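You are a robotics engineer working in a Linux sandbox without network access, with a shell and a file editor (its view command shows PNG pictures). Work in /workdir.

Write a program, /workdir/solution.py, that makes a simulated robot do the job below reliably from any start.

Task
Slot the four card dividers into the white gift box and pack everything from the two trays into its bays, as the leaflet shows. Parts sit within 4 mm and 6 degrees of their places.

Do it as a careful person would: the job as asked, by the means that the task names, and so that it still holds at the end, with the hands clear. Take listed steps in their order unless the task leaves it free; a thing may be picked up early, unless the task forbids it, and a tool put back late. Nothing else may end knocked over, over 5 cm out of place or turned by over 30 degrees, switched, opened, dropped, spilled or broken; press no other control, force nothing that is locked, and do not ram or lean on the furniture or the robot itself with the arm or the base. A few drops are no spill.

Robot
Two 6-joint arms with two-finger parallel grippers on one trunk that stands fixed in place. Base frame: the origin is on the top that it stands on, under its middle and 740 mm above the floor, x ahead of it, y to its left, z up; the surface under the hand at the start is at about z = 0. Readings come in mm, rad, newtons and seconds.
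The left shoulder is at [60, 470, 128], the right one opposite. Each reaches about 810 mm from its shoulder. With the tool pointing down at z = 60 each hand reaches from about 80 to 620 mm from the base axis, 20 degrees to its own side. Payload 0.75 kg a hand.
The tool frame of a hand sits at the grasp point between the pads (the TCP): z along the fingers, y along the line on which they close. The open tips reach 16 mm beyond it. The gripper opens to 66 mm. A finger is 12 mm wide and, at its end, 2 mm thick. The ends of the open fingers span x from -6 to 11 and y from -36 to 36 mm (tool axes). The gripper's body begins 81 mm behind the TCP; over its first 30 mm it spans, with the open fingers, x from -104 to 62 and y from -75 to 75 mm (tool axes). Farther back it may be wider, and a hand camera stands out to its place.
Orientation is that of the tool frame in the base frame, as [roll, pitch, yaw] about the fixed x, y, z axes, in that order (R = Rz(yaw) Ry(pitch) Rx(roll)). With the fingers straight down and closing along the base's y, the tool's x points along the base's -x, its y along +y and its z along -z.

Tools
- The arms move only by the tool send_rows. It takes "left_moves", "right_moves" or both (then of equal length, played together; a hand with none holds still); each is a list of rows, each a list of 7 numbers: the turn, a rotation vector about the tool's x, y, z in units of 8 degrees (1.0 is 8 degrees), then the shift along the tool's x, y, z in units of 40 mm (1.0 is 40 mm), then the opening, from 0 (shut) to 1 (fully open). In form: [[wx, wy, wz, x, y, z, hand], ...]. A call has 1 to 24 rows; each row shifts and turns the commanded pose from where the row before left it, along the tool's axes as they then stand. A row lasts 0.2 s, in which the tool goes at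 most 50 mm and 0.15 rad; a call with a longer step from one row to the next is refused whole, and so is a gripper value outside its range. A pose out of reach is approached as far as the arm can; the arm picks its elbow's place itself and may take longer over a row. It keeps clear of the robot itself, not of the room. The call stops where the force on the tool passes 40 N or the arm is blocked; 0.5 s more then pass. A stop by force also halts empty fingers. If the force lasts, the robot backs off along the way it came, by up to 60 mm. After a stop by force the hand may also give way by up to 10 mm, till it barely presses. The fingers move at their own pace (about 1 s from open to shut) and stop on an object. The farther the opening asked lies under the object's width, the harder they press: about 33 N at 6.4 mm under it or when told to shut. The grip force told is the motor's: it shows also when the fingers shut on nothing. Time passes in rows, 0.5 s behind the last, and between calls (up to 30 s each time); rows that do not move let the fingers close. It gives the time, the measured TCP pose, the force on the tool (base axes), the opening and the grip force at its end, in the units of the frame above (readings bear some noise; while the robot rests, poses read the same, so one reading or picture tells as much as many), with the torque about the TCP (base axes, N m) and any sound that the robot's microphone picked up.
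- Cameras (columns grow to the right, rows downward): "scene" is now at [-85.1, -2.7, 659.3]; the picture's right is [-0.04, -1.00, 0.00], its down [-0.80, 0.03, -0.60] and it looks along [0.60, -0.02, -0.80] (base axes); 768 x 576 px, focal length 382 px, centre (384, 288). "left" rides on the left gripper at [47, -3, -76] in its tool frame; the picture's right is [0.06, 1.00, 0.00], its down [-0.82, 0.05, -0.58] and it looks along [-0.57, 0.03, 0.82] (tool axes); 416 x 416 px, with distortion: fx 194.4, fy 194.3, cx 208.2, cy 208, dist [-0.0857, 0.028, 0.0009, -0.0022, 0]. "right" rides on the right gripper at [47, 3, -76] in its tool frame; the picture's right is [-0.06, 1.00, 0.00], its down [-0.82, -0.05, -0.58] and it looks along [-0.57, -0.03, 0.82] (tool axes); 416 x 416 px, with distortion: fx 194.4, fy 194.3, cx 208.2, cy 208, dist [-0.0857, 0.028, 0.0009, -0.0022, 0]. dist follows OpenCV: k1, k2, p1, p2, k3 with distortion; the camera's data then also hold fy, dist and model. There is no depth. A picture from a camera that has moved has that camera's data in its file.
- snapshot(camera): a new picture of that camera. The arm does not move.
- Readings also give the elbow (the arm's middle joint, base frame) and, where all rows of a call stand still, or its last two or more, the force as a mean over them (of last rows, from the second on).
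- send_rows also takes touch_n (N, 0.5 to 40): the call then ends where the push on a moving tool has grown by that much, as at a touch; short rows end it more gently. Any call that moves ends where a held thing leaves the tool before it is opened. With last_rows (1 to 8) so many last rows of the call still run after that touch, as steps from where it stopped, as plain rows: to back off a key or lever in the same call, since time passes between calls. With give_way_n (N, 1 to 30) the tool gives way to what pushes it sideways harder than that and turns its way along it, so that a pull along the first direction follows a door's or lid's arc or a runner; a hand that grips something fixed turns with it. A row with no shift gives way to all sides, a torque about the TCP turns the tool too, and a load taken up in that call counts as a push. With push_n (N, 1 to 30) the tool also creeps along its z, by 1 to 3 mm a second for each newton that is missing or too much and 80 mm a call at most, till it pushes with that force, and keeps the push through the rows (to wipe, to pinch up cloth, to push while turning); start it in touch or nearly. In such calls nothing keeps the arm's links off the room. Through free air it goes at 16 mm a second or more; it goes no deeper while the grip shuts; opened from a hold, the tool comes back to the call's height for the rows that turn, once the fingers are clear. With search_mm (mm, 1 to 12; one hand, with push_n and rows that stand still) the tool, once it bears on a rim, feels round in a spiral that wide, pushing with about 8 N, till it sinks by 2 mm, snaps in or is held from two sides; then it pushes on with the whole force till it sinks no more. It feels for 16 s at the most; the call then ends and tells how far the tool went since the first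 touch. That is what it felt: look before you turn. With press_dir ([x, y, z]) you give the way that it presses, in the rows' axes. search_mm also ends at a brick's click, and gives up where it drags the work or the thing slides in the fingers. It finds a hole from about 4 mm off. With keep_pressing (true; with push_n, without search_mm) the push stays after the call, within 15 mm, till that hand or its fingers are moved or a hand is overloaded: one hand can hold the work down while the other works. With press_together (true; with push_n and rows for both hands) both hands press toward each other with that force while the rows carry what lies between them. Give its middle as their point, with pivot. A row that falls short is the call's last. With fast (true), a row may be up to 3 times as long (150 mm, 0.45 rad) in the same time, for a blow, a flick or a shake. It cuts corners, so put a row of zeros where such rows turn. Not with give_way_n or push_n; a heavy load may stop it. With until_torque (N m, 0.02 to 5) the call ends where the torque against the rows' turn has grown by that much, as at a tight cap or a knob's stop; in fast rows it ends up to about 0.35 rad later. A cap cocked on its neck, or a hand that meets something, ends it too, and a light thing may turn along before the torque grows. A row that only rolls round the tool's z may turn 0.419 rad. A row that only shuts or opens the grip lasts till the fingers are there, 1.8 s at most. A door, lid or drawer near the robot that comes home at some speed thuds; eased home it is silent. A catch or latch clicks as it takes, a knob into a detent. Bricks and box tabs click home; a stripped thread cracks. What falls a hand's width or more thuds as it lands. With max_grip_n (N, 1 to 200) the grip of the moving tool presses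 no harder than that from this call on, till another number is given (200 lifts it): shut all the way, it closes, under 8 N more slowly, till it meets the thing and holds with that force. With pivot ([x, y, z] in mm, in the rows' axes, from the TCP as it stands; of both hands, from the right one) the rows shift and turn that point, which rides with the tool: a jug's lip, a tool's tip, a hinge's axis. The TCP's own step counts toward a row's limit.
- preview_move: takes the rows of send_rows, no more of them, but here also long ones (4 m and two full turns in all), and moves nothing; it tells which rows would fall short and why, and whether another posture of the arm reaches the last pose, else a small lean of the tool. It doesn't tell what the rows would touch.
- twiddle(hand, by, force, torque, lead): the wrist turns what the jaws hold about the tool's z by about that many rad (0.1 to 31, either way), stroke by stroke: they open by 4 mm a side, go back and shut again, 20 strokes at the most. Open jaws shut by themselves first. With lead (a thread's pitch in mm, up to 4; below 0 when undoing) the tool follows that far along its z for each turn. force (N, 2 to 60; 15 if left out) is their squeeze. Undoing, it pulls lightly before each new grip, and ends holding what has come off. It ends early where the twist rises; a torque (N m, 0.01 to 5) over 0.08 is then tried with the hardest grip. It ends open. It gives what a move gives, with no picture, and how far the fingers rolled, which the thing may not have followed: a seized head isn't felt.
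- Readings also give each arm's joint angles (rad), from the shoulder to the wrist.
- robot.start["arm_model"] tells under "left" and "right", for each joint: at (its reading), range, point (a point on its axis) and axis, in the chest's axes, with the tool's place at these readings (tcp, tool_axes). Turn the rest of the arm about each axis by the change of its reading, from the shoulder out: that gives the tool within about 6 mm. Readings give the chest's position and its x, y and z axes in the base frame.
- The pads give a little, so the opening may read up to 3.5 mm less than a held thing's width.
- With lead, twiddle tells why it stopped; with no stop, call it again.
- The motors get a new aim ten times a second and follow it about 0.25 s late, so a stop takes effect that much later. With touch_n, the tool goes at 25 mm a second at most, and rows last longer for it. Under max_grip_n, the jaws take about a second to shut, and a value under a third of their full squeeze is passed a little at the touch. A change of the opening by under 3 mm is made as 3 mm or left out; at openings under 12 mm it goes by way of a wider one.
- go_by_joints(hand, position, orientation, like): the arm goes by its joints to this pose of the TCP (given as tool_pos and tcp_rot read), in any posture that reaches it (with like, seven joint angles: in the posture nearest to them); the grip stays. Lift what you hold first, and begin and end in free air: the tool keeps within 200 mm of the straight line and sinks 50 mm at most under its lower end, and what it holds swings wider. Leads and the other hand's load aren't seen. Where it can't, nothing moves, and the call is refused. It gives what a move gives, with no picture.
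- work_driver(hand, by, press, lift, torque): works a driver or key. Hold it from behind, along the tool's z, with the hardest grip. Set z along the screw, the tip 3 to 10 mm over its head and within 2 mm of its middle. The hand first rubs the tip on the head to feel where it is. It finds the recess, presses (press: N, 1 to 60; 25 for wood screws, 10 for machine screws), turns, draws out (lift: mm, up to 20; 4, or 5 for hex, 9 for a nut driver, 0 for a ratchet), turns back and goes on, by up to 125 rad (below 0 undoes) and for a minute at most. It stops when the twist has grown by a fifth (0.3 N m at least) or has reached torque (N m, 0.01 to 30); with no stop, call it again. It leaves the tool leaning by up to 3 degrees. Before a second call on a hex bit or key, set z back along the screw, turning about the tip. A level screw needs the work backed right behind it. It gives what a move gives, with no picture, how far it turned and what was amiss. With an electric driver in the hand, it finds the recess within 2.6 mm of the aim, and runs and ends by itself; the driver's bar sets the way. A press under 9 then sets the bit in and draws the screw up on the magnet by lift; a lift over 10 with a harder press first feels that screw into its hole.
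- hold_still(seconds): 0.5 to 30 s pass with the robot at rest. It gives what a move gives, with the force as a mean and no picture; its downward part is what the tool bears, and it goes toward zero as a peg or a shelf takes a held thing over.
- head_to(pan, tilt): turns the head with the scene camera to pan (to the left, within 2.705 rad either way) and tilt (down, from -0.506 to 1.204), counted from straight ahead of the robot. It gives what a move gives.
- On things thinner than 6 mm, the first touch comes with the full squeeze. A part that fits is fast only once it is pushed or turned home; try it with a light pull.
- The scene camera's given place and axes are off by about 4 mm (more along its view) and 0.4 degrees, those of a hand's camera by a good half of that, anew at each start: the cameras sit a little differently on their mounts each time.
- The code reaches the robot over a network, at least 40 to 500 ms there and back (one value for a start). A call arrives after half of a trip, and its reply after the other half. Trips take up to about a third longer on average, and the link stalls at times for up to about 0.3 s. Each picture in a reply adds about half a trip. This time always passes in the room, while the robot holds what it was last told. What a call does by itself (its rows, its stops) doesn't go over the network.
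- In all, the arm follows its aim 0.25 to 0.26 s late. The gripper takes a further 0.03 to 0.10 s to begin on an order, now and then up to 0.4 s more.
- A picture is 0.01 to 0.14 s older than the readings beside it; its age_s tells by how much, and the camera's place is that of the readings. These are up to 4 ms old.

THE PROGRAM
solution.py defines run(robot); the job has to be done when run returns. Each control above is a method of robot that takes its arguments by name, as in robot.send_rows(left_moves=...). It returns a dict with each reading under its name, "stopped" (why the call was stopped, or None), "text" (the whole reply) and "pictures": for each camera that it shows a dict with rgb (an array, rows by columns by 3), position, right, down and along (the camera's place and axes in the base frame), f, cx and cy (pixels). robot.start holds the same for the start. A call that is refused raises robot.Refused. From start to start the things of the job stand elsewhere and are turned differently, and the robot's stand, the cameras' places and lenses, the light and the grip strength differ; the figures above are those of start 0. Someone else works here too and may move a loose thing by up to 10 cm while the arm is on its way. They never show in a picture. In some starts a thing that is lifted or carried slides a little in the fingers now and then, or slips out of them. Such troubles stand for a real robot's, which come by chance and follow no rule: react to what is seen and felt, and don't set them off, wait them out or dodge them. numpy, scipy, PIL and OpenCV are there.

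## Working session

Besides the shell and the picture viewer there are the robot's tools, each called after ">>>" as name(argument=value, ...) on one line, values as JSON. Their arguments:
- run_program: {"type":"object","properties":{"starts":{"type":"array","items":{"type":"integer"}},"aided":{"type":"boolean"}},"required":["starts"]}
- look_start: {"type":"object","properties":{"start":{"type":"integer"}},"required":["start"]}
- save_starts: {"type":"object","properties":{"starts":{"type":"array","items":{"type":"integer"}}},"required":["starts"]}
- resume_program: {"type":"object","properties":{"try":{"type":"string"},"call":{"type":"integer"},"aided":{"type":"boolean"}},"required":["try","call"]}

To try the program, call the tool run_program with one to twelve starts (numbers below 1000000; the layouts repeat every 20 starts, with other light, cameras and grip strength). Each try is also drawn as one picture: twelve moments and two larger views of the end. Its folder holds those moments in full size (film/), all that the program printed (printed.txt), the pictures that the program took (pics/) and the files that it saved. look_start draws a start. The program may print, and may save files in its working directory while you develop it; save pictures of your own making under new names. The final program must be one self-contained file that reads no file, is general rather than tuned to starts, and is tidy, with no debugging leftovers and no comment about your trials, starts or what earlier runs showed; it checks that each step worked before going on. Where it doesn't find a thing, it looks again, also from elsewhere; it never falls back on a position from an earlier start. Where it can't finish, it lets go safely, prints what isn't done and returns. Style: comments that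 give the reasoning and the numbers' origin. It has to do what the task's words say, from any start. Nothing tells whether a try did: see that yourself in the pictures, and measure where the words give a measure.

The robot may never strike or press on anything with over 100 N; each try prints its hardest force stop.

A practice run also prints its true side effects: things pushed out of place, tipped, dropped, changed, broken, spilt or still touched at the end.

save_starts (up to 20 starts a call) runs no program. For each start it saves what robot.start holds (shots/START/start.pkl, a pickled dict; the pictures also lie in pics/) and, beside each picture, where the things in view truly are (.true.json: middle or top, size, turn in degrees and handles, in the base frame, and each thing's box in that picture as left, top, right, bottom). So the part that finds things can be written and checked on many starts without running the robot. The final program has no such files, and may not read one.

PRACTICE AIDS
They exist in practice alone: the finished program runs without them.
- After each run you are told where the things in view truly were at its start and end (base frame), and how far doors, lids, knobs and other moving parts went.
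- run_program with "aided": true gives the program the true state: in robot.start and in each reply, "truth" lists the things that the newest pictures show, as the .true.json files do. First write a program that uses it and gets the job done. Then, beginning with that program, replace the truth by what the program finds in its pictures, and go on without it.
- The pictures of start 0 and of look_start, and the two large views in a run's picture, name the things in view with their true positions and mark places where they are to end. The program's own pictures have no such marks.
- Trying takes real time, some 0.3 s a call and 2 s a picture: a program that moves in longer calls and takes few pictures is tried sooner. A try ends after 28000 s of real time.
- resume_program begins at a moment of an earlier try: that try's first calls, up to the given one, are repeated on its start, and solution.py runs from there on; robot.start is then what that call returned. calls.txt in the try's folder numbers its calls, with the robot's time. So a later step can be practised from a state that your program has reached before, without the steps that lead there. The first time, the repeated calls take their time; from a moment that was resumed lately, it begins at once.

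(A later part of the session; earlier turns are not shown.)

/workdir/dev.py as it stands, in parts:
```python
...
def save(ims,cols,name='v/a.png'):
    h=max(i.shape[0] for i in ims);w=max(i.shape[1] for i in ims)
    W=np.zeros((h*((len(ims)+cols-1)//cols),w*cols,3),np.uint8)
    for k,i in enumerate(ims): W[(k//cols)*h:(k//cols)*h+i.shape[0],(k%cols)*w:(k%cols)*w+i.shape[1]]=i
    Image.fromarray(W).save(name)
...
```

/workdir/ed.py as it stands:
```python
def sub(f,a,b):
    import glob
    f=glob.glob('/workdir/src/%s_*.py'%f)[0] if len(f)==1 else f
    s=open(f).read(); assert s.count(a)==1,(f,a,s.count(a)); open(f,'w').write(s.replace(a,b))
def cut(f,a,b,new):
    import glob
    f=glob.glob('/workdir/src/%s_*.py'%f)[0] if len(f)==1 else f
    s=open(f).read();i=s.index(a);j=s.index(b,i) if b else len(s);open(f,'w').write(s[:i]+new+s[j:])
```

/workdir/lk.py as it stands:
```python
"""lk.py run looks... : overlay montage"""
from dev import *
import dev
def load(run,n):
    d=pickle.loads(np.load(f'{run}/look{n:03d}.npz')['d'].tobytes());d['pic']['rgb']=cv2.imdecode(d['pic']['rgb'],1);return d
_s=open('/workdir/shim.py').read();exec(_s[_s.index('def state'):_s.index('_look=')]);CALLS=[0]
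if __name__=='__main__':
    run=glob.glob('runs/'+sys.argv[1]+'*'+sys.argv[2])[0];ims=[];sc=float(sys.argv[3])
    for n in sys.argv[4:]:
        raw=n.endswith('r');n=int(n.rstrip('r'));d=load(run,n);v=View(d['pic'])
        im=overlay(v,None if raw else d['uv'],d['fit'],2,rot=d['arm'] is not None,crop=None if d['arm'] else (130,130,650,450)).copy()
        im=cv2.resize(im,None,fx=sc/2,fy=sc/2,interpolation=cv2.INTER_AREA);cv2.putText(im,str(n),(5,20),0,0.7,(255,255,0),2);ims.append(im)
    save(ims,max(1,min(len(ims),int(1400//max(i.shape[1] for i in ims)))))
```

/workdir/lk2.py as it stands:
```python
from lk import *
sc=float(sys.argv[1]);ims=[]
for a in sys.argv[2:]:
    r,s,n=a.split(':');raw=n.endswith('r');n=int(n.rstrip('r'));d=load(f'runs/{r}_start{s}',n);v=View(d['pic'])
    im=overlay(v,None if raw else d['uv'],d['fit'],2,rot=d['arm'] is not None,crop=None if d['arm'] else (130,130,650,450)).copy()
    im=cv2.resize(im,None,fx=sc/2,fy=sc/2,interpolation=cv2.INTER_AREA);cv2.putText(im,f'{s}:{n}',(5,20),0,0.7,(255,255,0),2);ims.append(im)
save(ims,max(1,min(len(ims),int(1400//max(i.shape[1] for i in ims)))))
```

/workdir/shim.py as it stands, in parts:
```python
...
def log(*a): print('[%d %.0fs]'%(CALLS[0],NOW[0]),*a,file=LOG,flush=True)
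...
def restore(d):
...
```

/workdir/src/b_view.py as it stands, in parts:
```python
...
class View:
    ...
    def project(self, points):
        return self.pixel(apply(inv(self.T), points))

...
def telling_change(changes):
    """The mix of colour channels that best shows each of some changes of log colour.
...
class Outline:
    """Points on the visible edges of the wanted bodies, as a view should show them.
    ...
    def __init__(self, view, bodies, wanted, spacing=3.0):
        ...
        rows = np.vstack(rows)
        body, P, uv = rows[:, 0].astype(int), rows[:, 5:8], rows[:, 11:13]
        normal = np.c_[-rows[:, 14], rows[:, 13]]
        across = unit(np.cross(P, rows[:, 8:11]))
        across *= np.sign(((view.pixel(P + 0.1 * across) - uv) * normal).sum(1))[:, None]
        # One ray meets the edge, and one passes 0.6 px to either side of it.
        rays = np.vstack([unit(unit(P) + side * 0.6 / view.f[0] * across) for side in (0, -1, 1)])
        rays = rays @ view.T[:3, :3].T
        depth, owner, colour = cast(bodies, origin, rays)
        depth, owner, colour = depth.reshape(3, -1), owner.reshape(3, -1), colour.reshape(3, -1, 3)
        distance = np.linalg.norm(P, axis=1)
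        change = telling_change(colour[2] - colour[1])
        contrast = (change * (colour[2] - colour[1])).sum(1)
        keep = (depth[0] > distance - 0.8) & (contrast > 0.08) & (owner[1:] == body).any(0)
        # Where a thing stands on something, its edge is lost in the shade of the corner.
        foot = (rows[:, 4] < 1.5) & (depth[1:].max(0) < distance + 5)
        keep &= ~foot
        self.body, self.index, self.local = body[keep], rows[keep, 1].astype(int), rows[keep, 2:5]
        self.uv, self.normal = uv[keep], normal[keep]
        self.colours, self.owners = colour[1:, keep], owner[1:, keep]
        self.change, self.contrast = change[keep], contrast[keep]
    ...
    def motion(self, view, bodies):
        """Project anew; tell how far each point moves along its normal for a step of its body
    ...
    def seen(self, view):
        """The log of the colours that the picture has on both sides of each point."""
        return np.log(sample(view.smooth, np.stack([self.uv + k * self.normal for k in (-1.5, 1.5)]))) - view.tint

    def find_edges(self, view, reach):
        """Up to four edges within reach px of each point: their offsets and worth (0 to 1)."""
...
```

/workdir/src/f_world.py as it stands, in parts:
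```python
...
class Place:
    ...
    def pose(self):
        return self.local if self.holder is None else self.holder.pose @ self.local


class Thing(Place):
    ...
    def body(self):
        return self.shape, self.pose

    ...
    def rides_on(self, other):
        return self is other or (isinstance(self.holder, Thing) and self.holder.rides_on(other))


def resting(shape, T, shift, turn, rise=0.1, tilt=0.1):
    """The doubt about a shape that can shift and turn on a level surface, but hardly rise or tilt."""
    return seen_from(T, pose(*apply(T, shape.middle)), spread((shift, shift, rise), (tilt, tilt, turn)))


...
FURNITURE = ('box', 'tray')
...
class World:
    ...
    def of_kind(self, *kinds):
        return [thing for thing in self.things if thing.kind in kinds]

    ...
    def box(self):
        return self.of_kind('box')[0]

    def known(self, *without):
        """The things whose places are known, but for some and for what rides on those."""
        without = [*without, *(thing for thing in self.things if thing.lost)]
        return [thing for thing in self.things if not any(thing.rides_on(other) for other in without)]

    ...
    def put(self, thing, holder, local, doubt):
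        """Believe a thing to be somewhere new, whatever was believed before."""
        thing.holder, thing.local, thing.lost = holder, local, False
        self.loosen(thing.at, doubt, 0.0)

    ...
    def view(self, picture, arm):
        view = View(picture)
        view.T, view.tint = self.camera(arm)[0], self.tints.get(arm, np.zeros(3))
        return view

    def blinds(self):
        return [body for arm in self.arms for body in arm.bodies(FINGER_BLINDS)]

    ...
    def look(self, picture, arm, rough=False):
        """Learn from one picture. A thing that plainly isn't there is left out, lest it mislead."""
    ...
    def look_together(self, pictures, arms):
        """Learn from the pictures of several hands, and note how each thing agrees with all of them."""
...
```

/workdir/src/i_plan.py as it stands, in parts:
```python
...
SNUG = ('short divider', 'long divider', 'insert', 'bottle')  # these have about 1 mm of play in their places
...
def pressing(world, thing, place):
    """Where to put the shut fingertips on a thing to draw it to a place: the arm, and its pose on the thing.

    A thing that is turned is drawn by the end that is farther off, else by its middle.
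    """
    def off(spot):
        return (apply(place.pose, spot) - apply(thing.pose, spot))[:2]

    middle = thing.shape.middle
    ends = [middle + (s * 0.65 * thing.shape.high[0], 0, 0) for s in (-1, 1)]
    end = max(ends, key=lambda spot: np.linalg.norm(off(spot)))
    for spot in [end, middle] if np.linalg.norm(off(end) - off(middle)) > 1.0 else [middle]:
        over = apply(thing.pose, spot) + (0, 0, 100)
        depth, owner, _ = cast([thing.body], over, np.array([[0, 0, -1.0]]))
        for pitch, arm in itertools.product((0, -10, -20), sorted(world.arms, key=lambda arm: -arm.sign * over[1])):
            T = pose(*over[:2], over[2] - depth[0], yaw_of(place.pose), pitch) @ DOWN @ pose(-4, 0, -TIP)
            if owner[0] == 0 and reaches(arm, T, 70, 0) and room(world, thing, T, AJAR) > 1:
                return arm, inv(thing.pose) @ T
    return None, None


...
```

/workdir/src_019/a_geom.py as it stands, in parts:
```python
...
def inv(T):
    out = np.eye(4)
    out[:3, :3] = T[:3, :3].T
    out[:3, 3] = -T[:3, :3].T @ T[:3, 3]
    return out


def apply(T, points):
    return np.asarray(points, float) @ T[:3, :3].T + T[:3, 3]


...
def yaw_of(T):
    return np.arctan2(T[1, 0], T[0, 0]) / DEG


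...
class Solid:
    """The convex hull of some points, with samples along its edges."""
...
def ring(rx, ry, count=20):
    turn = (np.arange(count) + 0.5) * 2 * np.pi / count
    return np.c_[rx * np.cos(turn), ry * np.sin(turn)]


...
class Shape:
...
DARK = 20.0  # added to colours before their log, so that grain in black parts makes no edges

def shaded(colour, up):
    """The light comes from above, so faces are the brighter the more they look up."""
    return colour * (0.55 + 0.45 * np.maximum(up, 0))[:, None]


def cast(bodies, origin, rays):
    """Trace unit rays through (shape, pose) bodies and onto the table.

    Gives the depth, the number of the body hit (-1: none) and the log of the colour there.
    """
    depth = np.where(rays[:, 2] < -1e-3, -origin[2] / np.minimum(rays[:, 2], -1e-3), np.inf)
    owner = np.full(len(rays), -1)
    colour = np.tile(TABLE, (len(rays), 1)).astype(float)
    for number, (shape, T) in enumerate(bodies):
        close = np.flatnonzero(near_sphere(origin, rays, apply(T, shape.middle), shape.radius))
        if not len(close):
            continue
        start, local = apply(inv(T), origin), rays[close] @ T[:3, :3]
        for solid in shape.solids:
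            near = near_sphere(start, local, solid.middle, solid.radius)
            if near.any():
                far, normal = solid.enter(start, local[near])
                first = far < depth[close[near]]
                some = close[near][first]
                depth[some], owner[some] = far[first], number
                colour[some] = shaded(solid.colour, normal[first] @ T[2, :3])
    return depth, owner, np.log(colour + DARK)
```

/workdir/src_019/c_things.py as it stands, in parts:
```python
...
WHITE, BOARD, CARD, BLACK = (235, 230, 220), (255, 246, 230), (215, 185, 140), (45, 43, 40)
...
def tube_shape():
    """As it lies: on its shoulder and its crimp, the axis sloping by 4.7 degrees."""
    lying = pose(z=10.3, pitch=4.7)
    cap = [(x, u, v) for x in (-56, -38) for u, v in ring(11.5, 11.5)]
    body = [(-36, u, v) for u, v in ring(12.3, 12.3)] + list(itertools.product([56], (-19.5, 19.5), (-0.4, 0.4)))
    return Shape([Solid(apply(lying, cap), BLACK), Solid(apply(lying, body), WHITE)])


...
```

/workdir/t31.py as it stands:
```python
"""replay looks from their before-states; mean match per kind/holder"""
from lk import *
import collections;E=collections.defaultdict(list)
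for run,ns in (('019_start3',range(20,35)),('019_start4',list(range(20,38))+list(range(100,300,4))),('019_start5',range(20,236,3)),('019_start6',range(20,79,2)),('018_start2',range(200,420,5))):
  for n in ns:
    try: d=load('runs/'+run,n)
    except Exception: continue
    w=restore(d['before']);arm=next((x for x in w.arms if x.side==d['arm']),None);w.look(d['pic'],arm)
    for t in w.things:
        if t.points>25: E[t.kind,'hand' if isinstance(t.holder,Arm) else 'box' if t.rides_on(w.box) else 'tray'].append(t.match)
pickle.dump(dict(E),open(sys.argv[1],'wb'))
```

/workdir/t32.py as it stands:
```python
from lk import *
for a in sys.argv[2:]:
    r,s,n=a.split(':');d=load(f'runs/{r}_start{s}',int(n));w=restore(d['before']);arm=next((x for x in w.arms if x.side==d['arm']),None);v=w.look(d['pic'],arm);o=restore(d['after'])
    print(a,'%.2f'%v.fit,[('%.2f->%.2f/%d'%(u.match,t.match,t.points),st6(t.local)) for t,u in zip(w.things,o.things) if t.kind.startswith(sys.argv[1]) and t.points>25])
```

>>> resume_program(try="019_start5", call=680, aided=true)

```text
start 5: the program ran to its end; ended at 1651 s after 274 calls; force stops 0; side effects: none; picture: runs/020_start5/film.png
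truly, at the start (base frame, mm): white gift box middle [335.0, -43.0, 31.0], turned -89.0 degrees; short divider middle [438.0, 262.0, 22.0], turned -91.0 degrees; short divider middle [406.0, 263.0, 22.0], turned -91.0 degrees; short divider middle [374.0, 263.0, 22.0], turned -91.0 degrees; long divider middle [471.0, 262.0, 22.0], turned -91.0 degrees; bottle insert middle [255.0, 177.0, 19.0], turned -91.0 degrees; gift bottle middle [250.0, -381.0, 46.0], turned -93.0 degrees; gift bottle middle [246.0, -441.0, 46.0], turned -93.0 degrees; spare battery middle [284.0, 372.0, 36.0], turned -91.0 degrees; travel charger middle [318.0, 256.0, 16.0], turned -91.0 degrees; cream gift tube middle [429.0, -239.0, 18.0], turned -93.0 degrees; spare battery middle [283.0, 314.0, 36.0], turned -91.0 degrees; travel charger middle [254.0, 257.0, 16.0], turned -91.0 degrees; cream gift tube middle [425.0, -303.0, 18.0], turned -93.0 degrees; coiled cable middle [321.0, 176.0, 13.0], turned -1.0 degrees; tea carton middle [320.0, -416.0, 19.0], turned -3.0 degrees
truly, at the end (base frame, mm): white gift box middle [332.0, -42.0, 31.0], turned -89.0 degrees; short divider middle [330.0, 39.0, 22.0], turned 1.0 degrees; short divider middle [332.0, -8.0, 22.0], turned 1.0 degrees; short divider middle [333.0, -99.0, 22.0], turned 1.0 degrees; long divider middle [304.0, -42.0, 22.0], turned -89.0 degrees; bottle insert middle [274.0, -135.0, 19.0], turned -90.0 degrees; gift bottle middle [250.0, -381.0, 46.0], turned -93.0 degrees; gift bottle middle [246.0, -441.0, 46.0], turned -93.0 degrees; spare battery middle [284.0, 372.0, 36.0], turned -91.0 degrees; travel charger middle [272.0, 65.0, 16.0], turned -89.0 degrees; cream gift tube middle [363.0, 63.0, 18.0], turned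 -88.0 degrees; spare battery middle [283.0, 314.0, 36.0], turned -91.0 degrees; travel charger middle [272.0, 17.0, 16.0], turned -89.0 degrees; cream gift tube middle [364.0, 15.0, 18.0], turned -89.0 degrees; coiled cable middle [321.0, 176.0, 13.0], turned -1.0 degrees; tea carton middle [320.0, -416.0, 19.0], turned -3.0 degrees
The charger does not seem to sit exactly in its place.
```

```bash
cd /workdir && grep -v "] look\|force\|follow\|FINAL" runs/020_start5/log.txt | sed 's/  */ /g; s/\[ /[/g; s/ \]/]/g' | cut -c1-110; grep "force\|drag" runs/020_start5/log.txt | sed 's/  */ /g; s/\[ /[/g; s/ \]/]/g' | head -40;  python3 - <<'E'
import pickle,numpy as np
np.set_printoptions(precision=2,suppress=True)
R=pickle.load(open('/workdir/runs/020_start5/rec.pkl','rb'));D=[];U=[]
for s,d,(T,J),F,M in R:
    w=np.r_[T[:3,:3].T@F/1000,T[:3,:3].T@M];D.append(d);U.append(J.T@w)
D,U=np.array(D),np.array(U)
for j in range(6): print(j,np.polyfit(D[:,j],U[:,j],1),np.corrcoef(D[:,j],U[:,j])[0,1].round(2),D[:,j].std())
E
```

```text
[680 0s] == ease cotton buds [-1.3 3.2 -0.1 0. -0.1 0.3]
[707 1196s] drag [1.2 -3.4 0.] went [-0.5 -4.2 0.]
[714 1204s] EASED cotton buds 0.78/173 [-0.5 -0.2 -0.2 -0.3 0.1 -0.]
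[714 1204s] == ease cotton buds [-0.5 -0.2 -0.2 -0.3 0.1 -0.]
[742 1255s] drag [1.1 0.4 0.] went [1. 0.7 0.]
[749 1264s] EASED cotton buds 0.85/173 [0.6 0.3 -0.3 -0.6 0.3 0.1]
[749 1264s] == ease dental kit [-0.6 -4.5 0.1 0.1 0. 0.7]
[778 1317s] drag [0.7 4.6 -0.] went [2.1 5. 0.]
[785 1326s] EASED dental kit 0.80/133 [0. -0.4 0.4 0.1 -0.2 0.7]
[785 1326s] == ease dental kit [0. -0.4 0.4 0.1 -0.2 0.7]
[807 1368s] drag [-0. 0.3 -0.] went [-0. 0.2 0.]
[812 1374s] EASED dental kit 0.79/134 [-0. -0.4 0.7 0.1 -0.6 0.7]
[812 1374s] == ease charger [-2.4 -2.7 0.3 -0.1 0.2 0.2]
[828 1408s] drag [2.2 2.2 -0.] went [1.8 3.5 -0.]
[833 1414s] CHASED charger from 0.29 by [-3.5 -1.8 7.8 3.6 2.3 -1.5]
[833 1414s] EASED charger 0.64/78 [-4.9 -2.5 8.2 3.6 2.9 -0.6]
[833 1414s] == ease charger [-1.3 -2. -0. -0.2 -0.4 0.2]
[850 1451s] drag [2.8 2.5 -0.] went [2.2 3.9 0.]
[855 1457s] EASED charger 0.36/75 [-3.7 0.8 0.1 -0.2 -0.3 0.4]
[855 1457s] == ease tube [-2.8 0.1 -0.7 0.2 -0.2 0.6]
[876 1500s] drag [3.6 -0. 0.] went [6.9 -0.5 -0.]
[881 1507s] EASED tube 0.67/137 [-2.5 -0.1 -0.5 0.2 -0.5 0.4]
[881 1507s] == ease tube [-2.5 -0.1 -0.5 0.2 -0.5 0.4]
[900 1546s] drag [3.2 0.2 0.] went [5.9 -0.3 -0.]
[905 1552s] EASED tube 0.63/136 [-2.5 -0.4 -0. 0.2 -1.1 -0.2]
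[905 1552s] == ease tube [-3.5 -1.4 -0. 0.3 -0.2 2.1]
[924 1593s] drag [2.7 2.5 0.] went [2.6 3.9 -0.]
[929 1599s] EASED tube 0.72/105 [-0.3 -0.5 -0.3 0.3 0. 1.7]
[929 1599s] == ease tube [-0.3 -0.5 -0.3 0.3 0. 1.7]
[944 1631s] drag [-0.2 0.3 0.] went [-0.1 0.3 0.]
[949 1637s] EASED tube 0.60/145 [-3.3 0. -0.4 0.3 0.2 1.4]
[704 1191s] force [0. 0. -3.] tip [361.8 -81.4 20.2]
[705 1193s] force [0. 0. -3.] tip [360.7 -84.3 20.3]
[706 1195s] force [0.2 -0.7 -3.] tip [361.2 -85.6 20.3]
[707 1196s] force [0. 0. -3.] tip [361.4 -85.8 20.3]
[707 1196s] drag [1.2 -3.4 0.] went [-0.5 -4.2 0.]
[738 1250s] force [0. 0. -3.] tip [362.9 -85.4 20.]
[739 1251s] force [0. 0. -3.] tip [362.9 -85.5 20.1]
[740 1252s] force [0.3 0.1 -3.] tip [363.4 -85. 20.]
[741 1254s] force [0.6 0.2 -3.] tip [363.9 -84.7 20.1]
[742 1255s] force [0. 0. -3.] tip [364.1 -84.6 20.1]
[742 1255s] drag [1.1 0.4 0.] went [1. 0.7 0.]
[775 1312s] force [0. 0. -3.] tip [361.2 -28.7 19.9]
[776 1314s] force [0. 0. -3.] tip [361.6 -27.9 20.]
[777 1316s] force [0.1 0.9 -3.] tip [363.3 -23.7 20.1]
[778 1317s] force [0. 0. -3.] tip [363.3 -23.4 20.]
[778 1317s] drag [0.7 4.6 -0.] went [2.1 5. 0.]
[805 1366s] force [0. 0. -3.] tip [361.8 -24.3 20.]
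[806 1367s] force [0. 0. -3.] tip [361.8 -24.1 20.1]
[807 1368s] force [0. 0. -3.] tip [361.8 -24. 20.1]
[807 1368s] drag [-0. 0.3 -0.] went [-0. 0.2 0.]
[825 1404s] force [0. 0. -3.] tip [268.2 13.5 27.5]
[826 1405s] force [0. 0. -3.] tip [268.3 14.2 27.9]
[827 1407s] force [0.4 0.4 -3.] tip [270. 17. 27.5]
[828 1408s] force [0. 0. -3.] tip [270. 17.1 27.5]
[828 1408s] drag [2.2 2.2 -0.] went [1.8 3.5 -0.]
[847 1446s] force [0. 0. -3.] tip [267.1 60.7 27.3]
[848 1448s] force [0. 0. -3.] tip [267.4 61.4 27.7]
[849 1450s] force [0.6 0.5 -3.] tip [269.3 64.6 27.5]
[850 1451s] force [0. 0. -3.] tip [269.4 64.7 27.5]
[850 1451s] drag [2.8 2.5 -0.] went [2.2 3.9 0.]
[872 1494s] force [0. 0. -3.] tip [359.9 15.2 21.7]
[873 1495s] force [0. 0. -3.] tip [360. 15. 21.8]
[874 1497s] force [0.7 -0. -3.] tip [362. 14.9 21.7]
[875 1499s] force [1.4 0. -3.] tip [366.8 14.7 21.4]
[876 1500s] force [0. 0. -3.] tip [367.1 14.7 21.4]
[876 1500s] drag [3.6 -0. 0.] went [6.9 -0.5 -0.]
[896 1540s] force [0. 0. -3.] tip [360.2 15.7 21.8]
[897 1542s] force [0. 0. -3.] tip [360.6 15.4 21.9]
[898 1543s] force [0.6 0. -3.] tip [363.1 14.5 21.9]
[899 1545s] force [1.2 0.1 -3.] tip [366.1 15.4 21.8]
0 [-79.26  -0.52] -0.29 0.002589415150686199
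1 [-41.28  -0.2 ] -0.35 0.013166748567261322
2 [-56.76   1.64] -0.24 0.011171896701285017
3 [-38.66   0.08] -0.87 0.0060018372848993085
4 [-46.55   1.24] -0.2 0.006703861779103938
5 [ 1.34 -0.  ] 0.28 0.008001282188083056
```

```bash
cd /workdir && grep -B2 "follow [tc][uh]" runs/020_start5/log.txt | grep "look\|follow" | sed 's/  */ /g; s/\[ /[/g; s/ \]/]/g' | cut -c1-130 | awk '/look/{l=l" "$4; next}{print l, $0; l=""}'
```

```text
 16 17 [817 1387s] follow charg 0.50/66 on 0.72 TRUE [-61.1 57. 16.1] yaw 0 tilt 0 est [-61. 57.6 16.3]
 20 21 [833 1414s] follow charg 0.64/78 on 0.74 TRUE [-59. 60. 16.1] yaw 0 tilt 0 est [-63.1 56.6 24.2]
 22 23 [838 1426s] follow charg 0.40/80 on 0.70 TRUE [-60.3 104. 16.2] yaw 0 tilt 0 est [-61.5 104.4 16.]
 24 25 [855 1457s] follow charg 0.36/75 on 0.71 TRUE [-58.4 107.9 16.2] yaw 0 tilt 0 est [-62.5 107.7 16.1]
 26 27 [860 1469s] follow tube 0.69/146 on 0.72 TRUE [29.9 57.5 18.2] yaw 1 tilt 2 est [30.5 57.8 17.]
 28 29 [881 1507s] follow tube 0.67/137 on 0.73 TRUE [33. 57.5 18.2] yaw 0 tilt 2 est [31.5 57.7 17.2]
 30 31 [886 1518s] follow tube 0.62/142 on 0.73 TRUE [32.9 57.5 18.1] yaw 0 tilt 2 est [30.9 57.7 17.4]
 32 33 [905 1552s] follow tube 0.63/136 on 0.73 TRUE [32.9 56.5 18.1] yaw 0 tilt 2 est [31.3 57.4 17.7]
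 34 35 [910 1564s] follow tube 0.67/103 on 0.72 TRUE [30.5 103.6 18.1] yaw 2 tilt 2 est [31.3 103.6 17.6]
 36 37 [929 1599s] follow tube 0.72/105 on 0.74 TRUE [32.4 103.6 18.1] yaw 1 tilt 2 est [33.9 104.3 17.4]
 38 39 [934 1611s] follow tube 0.55/153 on 0.72 TRUE [32.4 103.6 18.1] yaw 1 tilt 2 est [34.3 104.5 17.1]
 40 41 [949 1637s] follow tube 0.60/145 on 0.75 TRUE [32.5 104.6 18.1] yaw 1 tilt 2 est [30.8 104.8 17.3]
```

```bash
cd /workdir && rm -f v/a.png; python3 lk2.py 1.1 020:5:20 020:5:21 020:5:24 020:5:25 020:5:40 020:5:41
```

```text
(no output)
```

View /workdir/v/a.png

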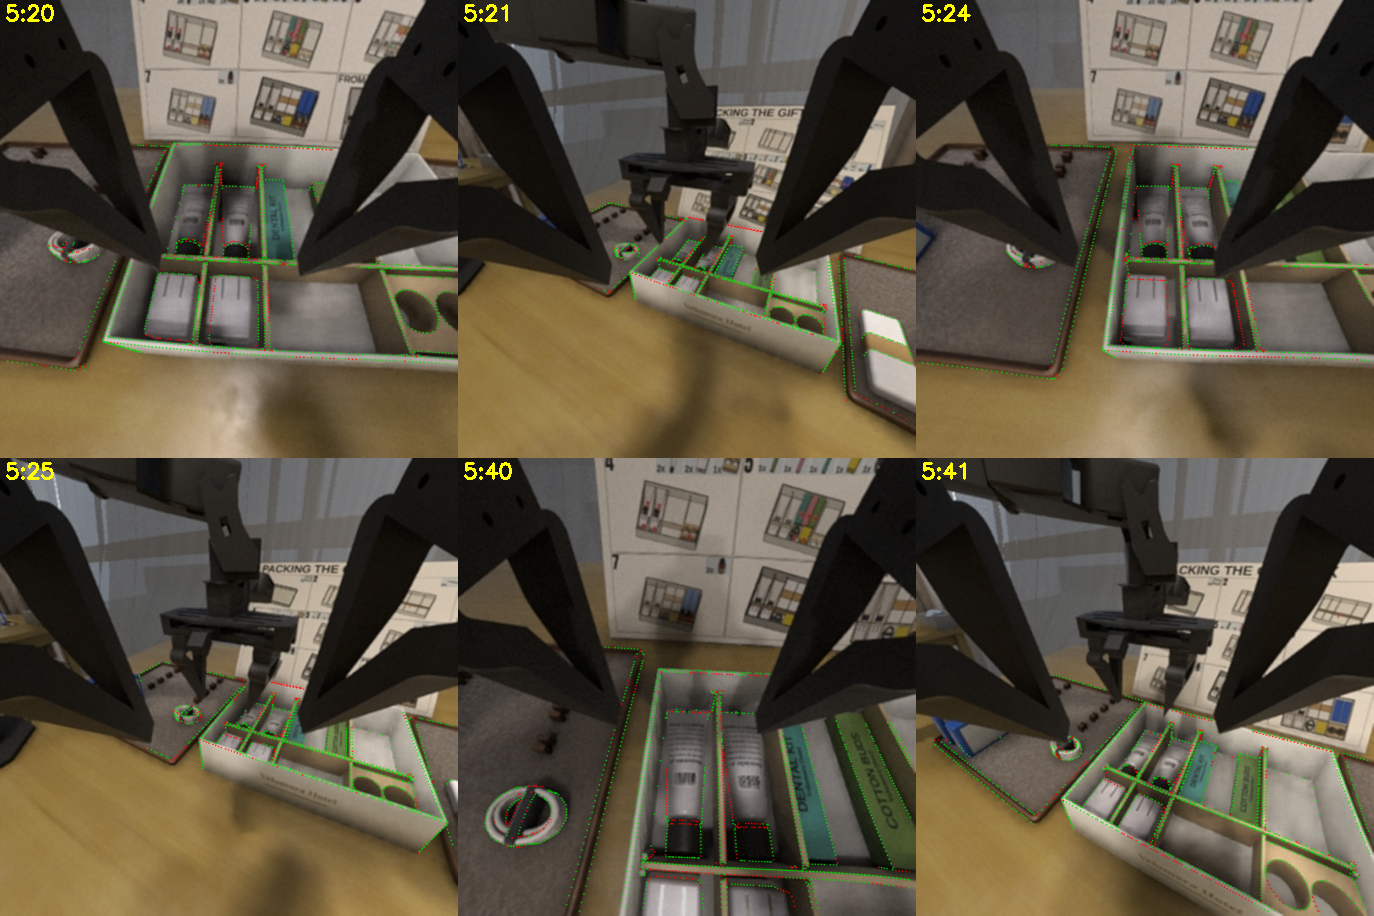

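```bash
cd /workdir && cat > lz2.py <<'E'
"""lz2.py size x0 x1 y0 y1 run:start:look... : zoom on a part of the box with outlines of all loose things at the TRUE poses"""
from lk import *
N={'box':'white gift box','insert':'bottle insert','bottle':'gift bottle','battery':'spare battery','charger':'travel charger','tube':'cream gift tube','cable':'coiled cable','tea':'tea carton'}
def true_local(d,w,t):
    tr=d['truth'];tr=tr['things'] if isinstance(tr,dict) else tr
    c=[x for x in tr or [] if x['name']==N.get(t.kind,t.kind)];b=[x for x in tr or [] if x['name']==N['box']]
    if not c or not b: return None
    x=min(c,key=lambda x:np.linalg.norm(x['centre']-t.middle));p=apply(inv(pose(*b[0]['centre'][:2],0,yaw_of(w.box.pose))),x['centre'])
    if np.linalg.norm(x['centre']-t.middle)>15: return None
    return pose(p[0]+(1.3 if t.kind=='tube' else 0),p[1],3.1 if t.kind=='tube' else 4,(x['yaw']+180-yaw_of(w.box.pose))%180-90)
if __name__=='__main__':
  size=int(sys.argv[1]);x0,x1,y0,y1=map(float,sys.argv[2:6]);ims=[]
  for a in sys.argv[6:]:
    r,s,n=a.split(':');raw=n.endswith('r');n=int(n.rstrip('r'));d=load(f'runs/{r}_start{s}',n);w=restore(d['after']);arm=next((x for x in w.arms if x.side==d['arm']),None)
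    v=w.view(d['pic'],arm);K=w.known()
    for t in K:
        if t.holder is w.box and t.kind not in SNUG and true_local(d,w,t) is not None: t.local=true_local(d,w,t)
    B=[t.body for t in K]+w.blinds();o=Outline(v,B,[i for i,t in enumerate(K) if t.kind not in FURNITURE and 'divider' not in t.kind],2.0);o.motion(v,B);p,wo=o.find_edges(v,2.0);fit=(wo*np.exp(-0.5*(p/1.2)**2)).max(1)
    uv=v.project(apply(w.box.pose,list(itertools.product((x0,x1),(y0,y1),(20,)))))
    lo,hi=uv.min(0),uv.max(0);c=(lo+hi)/2;h=(hi-lo).max()/2+4;k=size/(2*h)
    im=cv2.warpAffine(v.rgb,np.array([[k,0,-(c[0]-h)*k],[0,k,-(c[1]-h)*k]]),(size,size),flags=cv2.INTER_CUBIC)
    im=np.clip(255*(im/255.)**0.7,0,255).astype(np.uint8)
    for q,g in zip([] if raw else o.uv,fit): cv2.circle(im,tuple(int(x) for x in np.round((q-c+h)*k*16)),18,(0,220,0) if g>0.4 else (255,0,0),-1,cv2.LINE_AA,4)
    im=im[::-1,::-1].copy() if arm else im;cv2.putText(im,f'{s}:{n}',(5,20),0,0.6,(255,255,0),2);ims.append(im)
  save(ims,max(1,min(len(ims),1400//size)))
E
rm -f v/a.png; python3 lz2.py 460 -92 60 35 127 020:5:16 020:5:24 020:5:41 020:5:40 020:5:34 020:5:28
```

```text
(no output)
```

View /workdir/v/a.png

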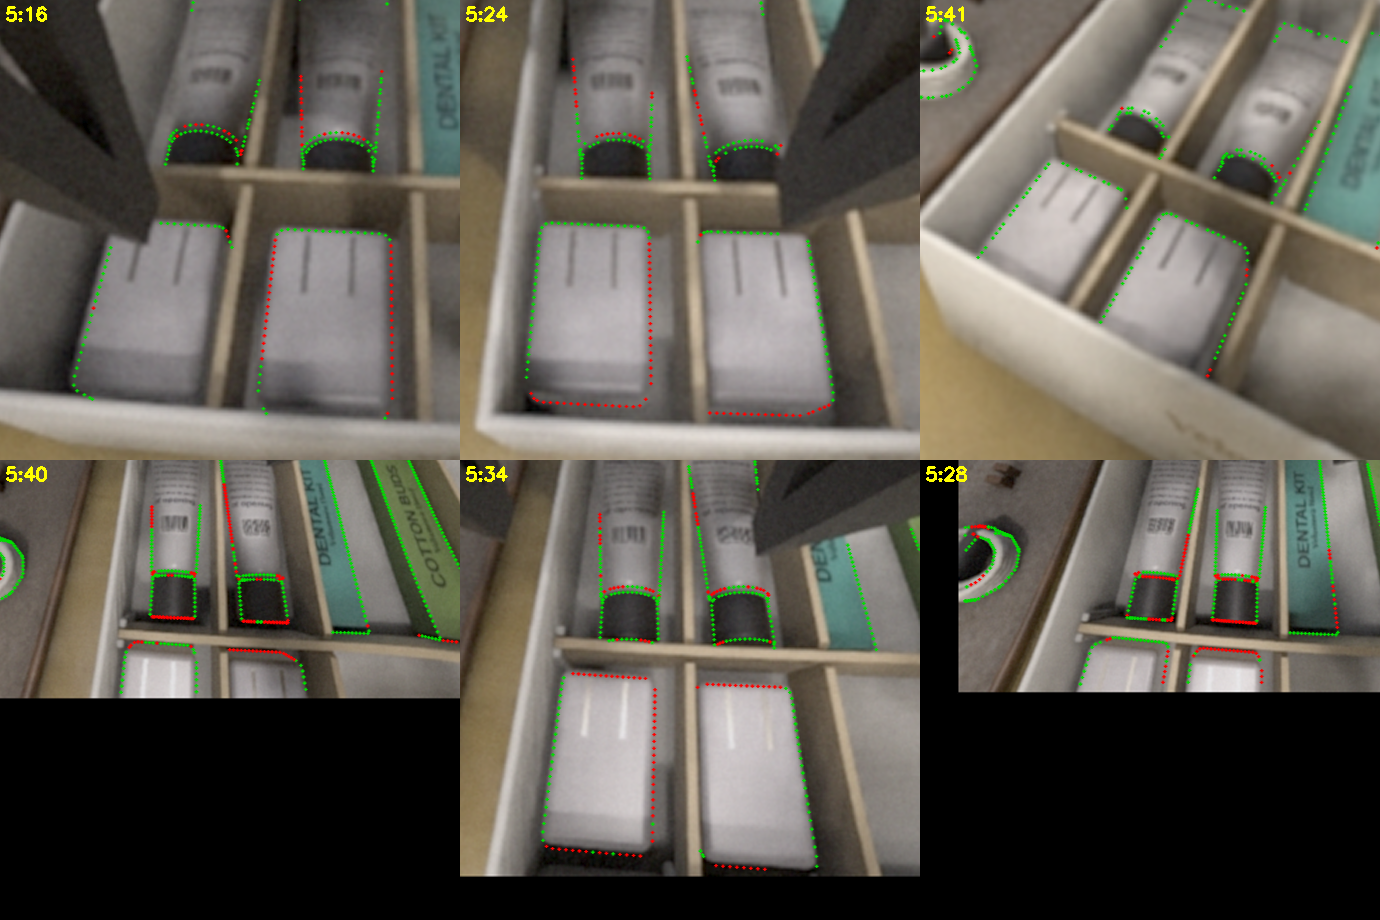

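```bash
cd /workdir && cat > t33.py <<'E'
from lk import *
import collections;E=collections.defaultdict(list)
for run,ns in (('019_start4',range(20,330,4)),('019_start5',range(20,236,3)),('018_start1',range(20,420,5)),('018_start2',range(20,420,5))):
  for n in ns:
    try: d=load('runs/'+run,n)
    except Exception: continue
    if not d['arm']: continue
    w=restore(d['after']);arm=next((x for x in w.arms if x.side==d['arm']),None);v=w.view(d['pic'],arm);K=w.known();B=[t.body for t in K]+w.blinds()
    o=Outline(v,B,range(len(K)));s=o.seen(v).mean(2);e=o.colours.mean(2)
    for i in range(len(o.uv)):
        a,b=o.owners[:,i]
        if a==b and K[a].kind!='box': continue
        k=0 if a==o.body[i] else 1;t=K[o.body[i]];ot=o.owners[1-k,i]
        if not (t.rides_on(w.box) or isinstance(t.holder,Arm)) or ot>=len(K) or ot<0 or not K[ot].rides_on(w.box): continue
        if a==b: k=int(e[1,i]>e[0,i])
        ok=K[ot].kind.split()[-1];ok=('floor' if abs(e[1-k,i]-np.log(216))<0.02 else 'wall') if ok=='box' else ok
        E[t.kind.split()[-1]+('*' if isinstance(t.holder,Arm) else ''),ok].append((e[k,i]-e[1-k,i],s[k,i]-s[1-k,i]))
for k in sorted(E):
    a=np.array(E[k])
    if len(a)>350: print(k,len(a),'exp %.2f seen %.2f sd %.2f'%(a[:,0].mean(),a[:,1].mean(),(a[:,1]-a[:,0]).std()))
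E
OMP_NUM_THREADS=1 python3 t33.py
```

```text
('battery', 'battery') 632 exp 0.28 seen 0.35 sd 0.24
('battery', 'wall') 1725 exp -0.51 seen -0.17 sd 0.31
('bottle*', 'insert') 489 exp -0.41 seen 0.02 sd 0.47
('bottle*', 'wall') 516 exp -0.46 seen 0.04 sd 0.41
('box', 'divider') 6552 exp 0.32 seen 0.30 sd 0.31
('box', 'floor') 2853 exp 0.20 seen 0.35 sd 0.46
('box', 'insert') 564 exp 0.42 seen 0.63 sd 0.40
('box', 'tea') 433 exp 0.65 seen 0.58 sd 0.24
('box', 'wall') 32218 exp 0.51 seen 0.17 sd 0.26
('buds', 'divider') 565 exp 0.12 seen 0.39 sd 0.45
('cable', 'divider') 717 exp 0.51 seen 0.54 sd 0.26
('cable', 'floor') 1050 exp -0.66 seen 0.03 sd 0.45
('charger', 'divider') 1373 exp 0.66 seen 1.00 sd 0.27
('divider', 'battery') 786 exp 0.95 seen 0.79 sd 0.21
('divider', 'charger') 1194 exp -0.21 seen -0.10 sd 0.30
('divider', 'divider') 4091 exp 0.37 seen 0.52 sd 0.43
('divider', 'floor') 12558 exp -0.13 seen 0.10 sd 0.44
('divider', 'insert') 450 exp 0.55 seen 0.72 sd 0.38
('divider', 'kit') 352 exp 0.32 seen 0.46 sd 0.42
('divider', 'tea') 367 exp 0.65 seen 1.09 sd 0.37
('divider', 'towel') 1026 exp 0.06 seen 0.09 sd 0.34
('divider', 'tube') 2388 exp 0.31 seen 0.44 sd 0.40
('divider', 'wall') 6750 exp 0.07 seen 0.12 sd 0.39
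('divider*', 'divider') 466 exp 0.30 seen 0.55 sd 0.48
('divider*', 'floor') 7872 exp -0.39 seen -0.18 sd 0.39
('divider*', 'wall') 5192 exp 0.02 seen 0.12 sd 0.41
('insert', 'divider') 791 exp 0.47 seen 0.65 sd 0.28
('insert', 'wall') 1004 exp 0.16 seen 0.09 sd 0.34
('insert*', 'wall') 354 exp -0.07 seen 0.40 sd 0.48
('kit', 'divider') 488 exp 0.15 seen 0.60 sd 0.50
('tea', 'divider') 914 exp 0.19 seen 0.80 sd 0.25
('towel', 'divider') 1321 exp 0.57 seen 0.94 sd 0.28
('towel', 'towel') 1136 exp 0.42 seen 0.89 sd 0.30
('towel', 'wall') 668 exp 0.50 seen 0.52 sd 0.12
('tube', 'divider') 1731 exp 0.23 seen 0.50 sd 0.39
('tube', 'floor') 1338 exp -0.80 seen -0.06 sd 0.58
('tube', 'wall') 1211 exp 0.24 seen 0.40 sd 0.37
```

```bash
cd /workdir && cat > t34.py <<'E'
"""accuracy of re-finding loose things in the box from a perturbed prior"""
from lz2 import *
import collections,re;E=collections.defaultdict(list);rng=np.random.default_rng(1)
for run in ('019_start4','019_start5','018_start1','018_start2','020_start5'):
  L=[];cases=[]
  for l in open(f'runs/{run}/log.txt'):
    m=re.match(r'\[(\d+) \S+ look (\d+) (\w+)',l)
    if m: L.append(m.groups())
    m=re.match(r'\[(\d+) \S+ (PLACED|EASED) (tube|charger|cable|tea|battery)',l)
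    if m: cases.append((m.group(3),list({a:int(n) for c,n,a in L if c==m.group(1)}.values())))
  for kind,ns in cases:
    try: D=[load('runs/'+run,n) for n in ns]
    except Exception: continue
    for k in range(4):
        w=restore(D[0]['before']);arms=[next(x for x in w.arms if x.side==d['arm']) for d in D]
        t=min(w.of_kind(kind),key=lambda t:np.linalg.norm((t.middle-apply(arms[0].pose,(0,0,16)))[:2]))
        if t.holder is not w.box: break
        for u in w.things:
            if u.holder is w.box and u.kind not in SNUG and true_local(D[0],w,u) is not None: u.local=true_local(D[0],w,u)
        X=t.local@pose(*rng.normal(0,1.7,2),0,rng.normal(0,1));w.put(t,w.box,X,resting(t.shape,X,2,2,0.3,0.4))
        w.look_together([d['pic'] for d in D],arms);T=true_local(D[0],w,t)
        if T is not None: E[kind].append(np.r_[(t.local-T)[:2,3],t.match,t.points])
for k in sorted(E): a=np.array(E[k]);print(k,len(a),'mean',a.mean(0),'sd',a.std(0)[:3],'max',np.abs(a[:,:2]-a[:,:2].mean(0)).max(0),'minmatch %.2f'%a[:,2].min())
E
export OMP_NUM_THREADS=1; python3 t34.py > /tmp/o0 & sleep 4; cd /workdir; python3 - <<'E'
from ed import *
sub('b','''        change = telling_change(colour[2] - colour[1])
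''','''        # What lies close behind an edge is in the thing's shade: darker by a third, as measured.
        colour -= 0.35 * ((depth > distance + 4) & (depth < distance + 60))[..., None]
        change = telling_change(colour[2] - colour[1])
''')
sub('c','''    cap = [(x, u, v) for x in (-56, -38) for u, v in ring(11.5, 11.5)]
    body = [(-36, u, v) for u, v in ring(12.3, 12.3)] + list(itertools.product([56], (-19.5, 19.5), (-0.4, 0.4)))
    return Shape([Solid(apply(lying, cap), BLACK), Solid(apply(lying, body), WHITE)])''','''    cap, shoulder = ([(x, u, v) for x, r in profile for u, v in ring(r, r)]
                     for profile in ([(-56, 10.8), (-55.3, 11.5), (-38, 11.5)], [(-38, 11.4), (-35.5, 12.3)]))
    crimp = list(itertools.product([56], (-19.5, 19.5), (-0.4, 0.4)))
    return Shape([Solid(apply(lying, cap), BLACK), Solid(apply(lying, shoulder + crimp), WHITE)])''')
E
python3 t34.py > /tmp/o1; wait; cat /tmp/o0; echo; cat /tmp/o1
```

```text
battery 16 mean [  0.27  -0.77   0.54 113.25] sd [1.69 0.82 0.19] max [4.2  2.01] minmatch 0.20
cable 12 mean [ -0.57  -0.77   0.46 114.25] sd [2.29 0.55 0.05] max [7.55 1.42] minmatch 0.33
charger 40 mean [-1.29 -0.63  0.54 67.17] sd [1.39 1.49 0.15] max [3.43 4.84] minmatch 0.27
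tea 12 mean [-0.41  0.17  0.72 97.58] sd [0.42 0.39 0.01] max [0.58 0.6 ] minmatch 0.70
tube 48 mean [  0.23   0.16   0.64 113.44] sd [1.59 0.79 0.06] max [3.05 3.19] minmatch 0.51

battery 16 mean [  0.08  -0.55   0.73 112.31] sd [0.98 0.73 0.13] max [3.61 1.71] minmatch 0.35
cable 12 mean [ -0.74  -0.78   0.47 120.33] sd [2.25 0.51 0.05] max [7.44 1.34] minmatch 0.33
charger 40 mean [-1.27  0.29  0.68 67.67] sd [1.39 0.59 0.11] max [3.73 1.42] minmatch 0.47
tea 12 mean [-0.38  0.08  0.83 98.42] sd [0.43 0.34 0.06] max [0.57 0.45] minmatch 0.73
tube 48 mean [  0.69  -0.01   0.63 123.9 ] sd [0.6  2.31 0.16] max [2.56 5.  ] minmatch 0.33
```

```bash
cd /workdir && for r in 019_start4 019_start5 018_start1 018_start2; do grep -B4 "PLACED \(tube\|charger\|cable\)" runs/$r/log.txt | awk '/look/{l=l" "$4; next}/PLACED/{printf "%s:%s | ", $4, l; l=""}'; echo; done; rm -f v/a.png; python3 lz2.py 460 -30 92 35 127 019:4:204 019:4:205 019:5:146 019:5:147 019:5:134 020:5:28
```

```text
tube: 176 | tube: 188 189 | tube: 205 206 | charger: 218 219 | charger: 233 234 | 
tube: 122 | tube: 134 135 | tube: 147 148 | charger: 160 161 | charger: 173 174 | cable: 559 | cable: 571 572 | 
tube: 138 | tube: 156 | charger: 164 | charger: 172 | cable: 234 | 
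tube: 135 | tube: 165 | charger: 173 | charger: 181 | cable: 249 | 
```

View /workdir/v/a.png

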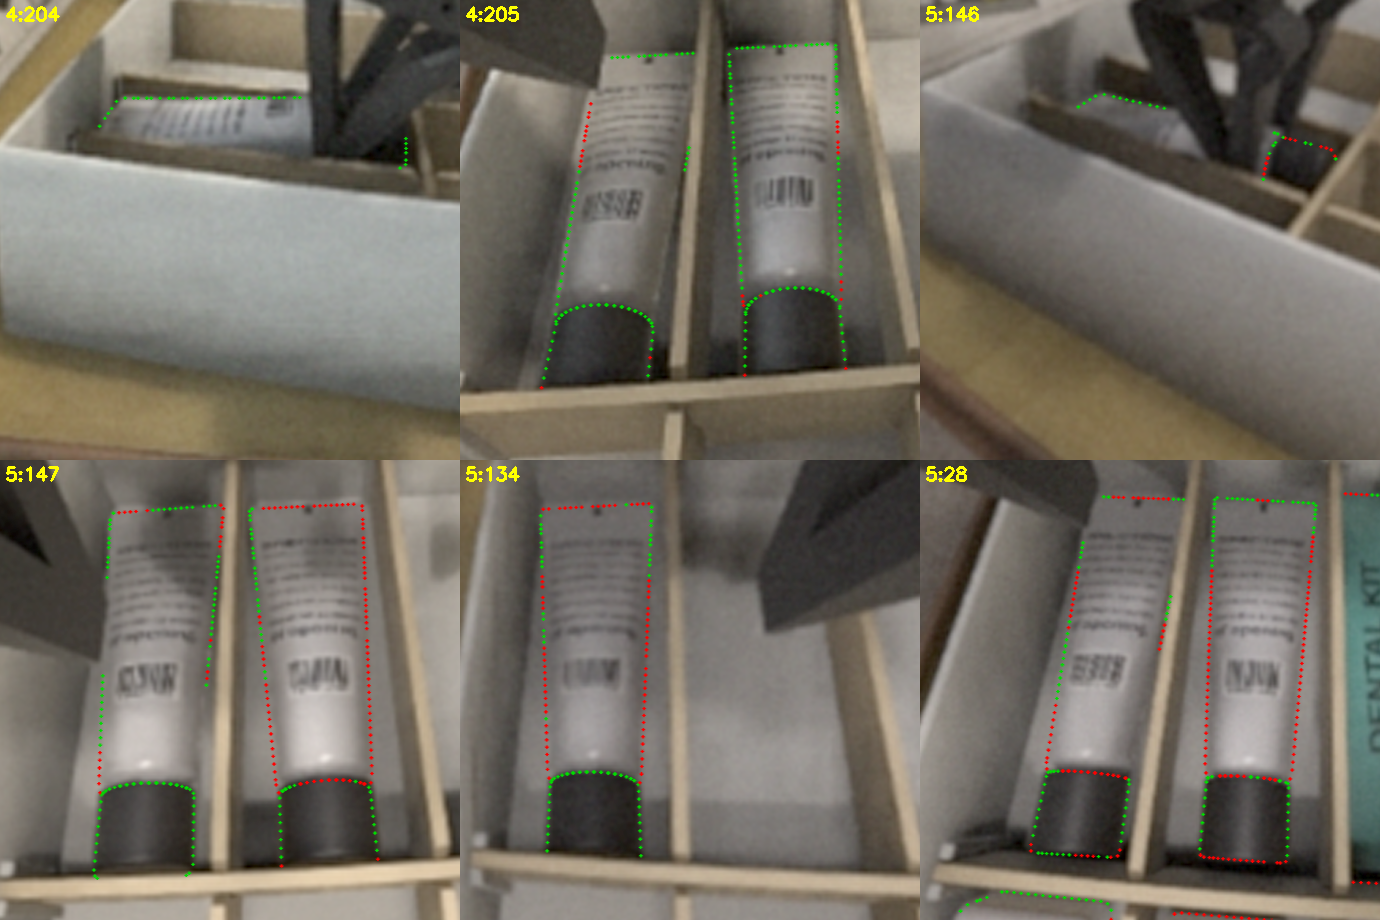

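```bash
cd /workdir; export OMP_NUM_THREADS=1; python3 - <<'E'
from ed import *
sub('b','''        # What lies close behind an edge is in the thing's shade: darker by a third, as measured.
        colour -= 0.35 * ((depth > distance + 4) & (depth < distance + 60))[..., None]
''','''        # What lies close behind the edge of a top face is in the thing's shade: darker by a third, as measured.
        colour[1:] -= 0.35 * ((np.abs(depth[1:] - distance - 32) < 28) & (up[:0:-1] > 0.6))[..., None]
''')
sub('b','''        depth, owner, colour = cast(bodies, origin, rays)
        depth, owner, colour = depth.reshape(3, -1), owner.reshape(3, -1), colour.reshape(3, -1, 3)
''','''        depth, owner, colour, up = (np.array(np.split(values, 3)) for values in cast(bodies, origin, rays))
''')
cut('a','''def shaded(colour, up):''','''def cast(''','')
sub('a','''    Gives the depth, the number of the body hit (-1: none) and the log of the colour there.
''','''    Gives the depth, the number of the body hit (-1: none), the log of the colour there, and how much
    the face looks up. The light comes from above, so that makes it brighter.
''')
sub('a','''    owner = np.full(len(rays), -1)
''','''    owner, up = np.full(len(rays), -1), np.ones(len(rays))
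''')
sub('a','''                colour[some] = shaded(solid.colour, normal[first] @ T[2, :3])
    return depth, owner, np.log(colour + DARK)''','''                colour[some], up[some] = solid.colour, np.maximum(normal[first] @ T[2, :3], 0)
    return depth, owner, np.log(colour * (0.55 + 0.45 * up)[:, None] + DARK), up''')
sub('i','''depth, owner, _ = cast([thing.body], over, np.array([[0, 0, -1.0]]))''','''depth, owner = cast([thing.body], over, np.array([[0, 0, -1.0]]))[:2]''')
E
(python3 t34.py;python3 t32.py short 019:3:34 019:4:36 019:5:34 019:5:35) & cp /tmp/e1.pkl /tmp/e0.pkl; python3 t31.py /tmp/e1.pkl; wait; cat > t35.py <<'E'
import pickle,numpy as np
a,b=[pickle.load(open(f'/tmp/e{i}.pkl','rb')) for i in (0,1)]
for k in sorted(a):
  if abs(np.mean(a[k])-np.mean(b[k]))>0.015: print(k,len(a[k]),'%.2f %.2f | p10 %.2f %.2f'%(np.mean(a[k]),np.mean(b[k]),np.percentile(a[k],10),np.percentile(b[k],10)))
E
python3 t35.py
```

```text
battery 16 mean [ -0.05  -0.42   0.64 111.88] sd [1.32 0.78 0.15] max [3.8  1.84] minmatch 0.41
cable 12 mean [ -0.73  -0.98   0.46 145.17] sd [2.1  0.39 0.06] max [6.93 0.94] minmatch 0.28
charger 40 mean [-1.32 -0.54  0.56 67.72] sd [1.47 1.53 0.14] max [3.59 5.24] minmatch 0.26
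tea 12 mean [-0.35  0.08  0.82 98.67] sd [0.41 0.34 0.05] max [0.55 0.44] minmatch 0.73
tube 48 mean [  0.83   0.41   0.72 109.46] sd [0.46 0.74 0.07] max [0.9  3.12] minmatch 0.57
019:3:34 0.72 [('0.41->0.87/233', array([ 0.07, 80.15,  4.19, -0.01,  0.19,  0.04]))]
019:4:36 0.81 [('0.26->0.86/148', array([ 0.16, 34.31,  3.69,  0.  , -0.19,  0.16]))]
019:5:34 0.73 [('0.37->0.82/215', array([-0.14, 33.19,  3.92,  0.15, -0.05,  0.13]))]
019:5:35 0.53 [('0.32->0.71/146', array([-0.42, 32.94,  3.99,  0.05,  0.01,  0.36]))]
('battery', 'box') 32 0.68 0.65 | p10 0.43 0.39
('comb', 'hand') 4 0.64 0.66 | p10 0.42 0.44
('dental kit', 'box') 10 0.60 0.67 | p10 0.08 0.30
('dental kit', 'hand') 6 0.66 0.69 | p10 0.54 0.59
('long divider', 'box') 78 0.79 0.85 | p10 0.60 0.76
('short divider', 'box') 280 0.75 0.77 | p10 0.58 0.60
('short divider', 'hand') 75 0.59 0.57 | p10 0.49 0.47
('tea', 'box') 24 0.82 0.86 | p10 0.73 0.81
('tea', 'hand') 1 0.79 0.81 | p10 0.79 0.81
('tray', 'tray') 135 0.74 0.58 | p10 0.52 0.34
('tube', 'box') 52 0.70 0.77 | p10 0.57 0.63
('tube', 'hand') 9 0.52 0.58 | p10 0.44 0.50
('tube', 'tray') 20 0.73 0.83 | p10 0.64 0.67
```

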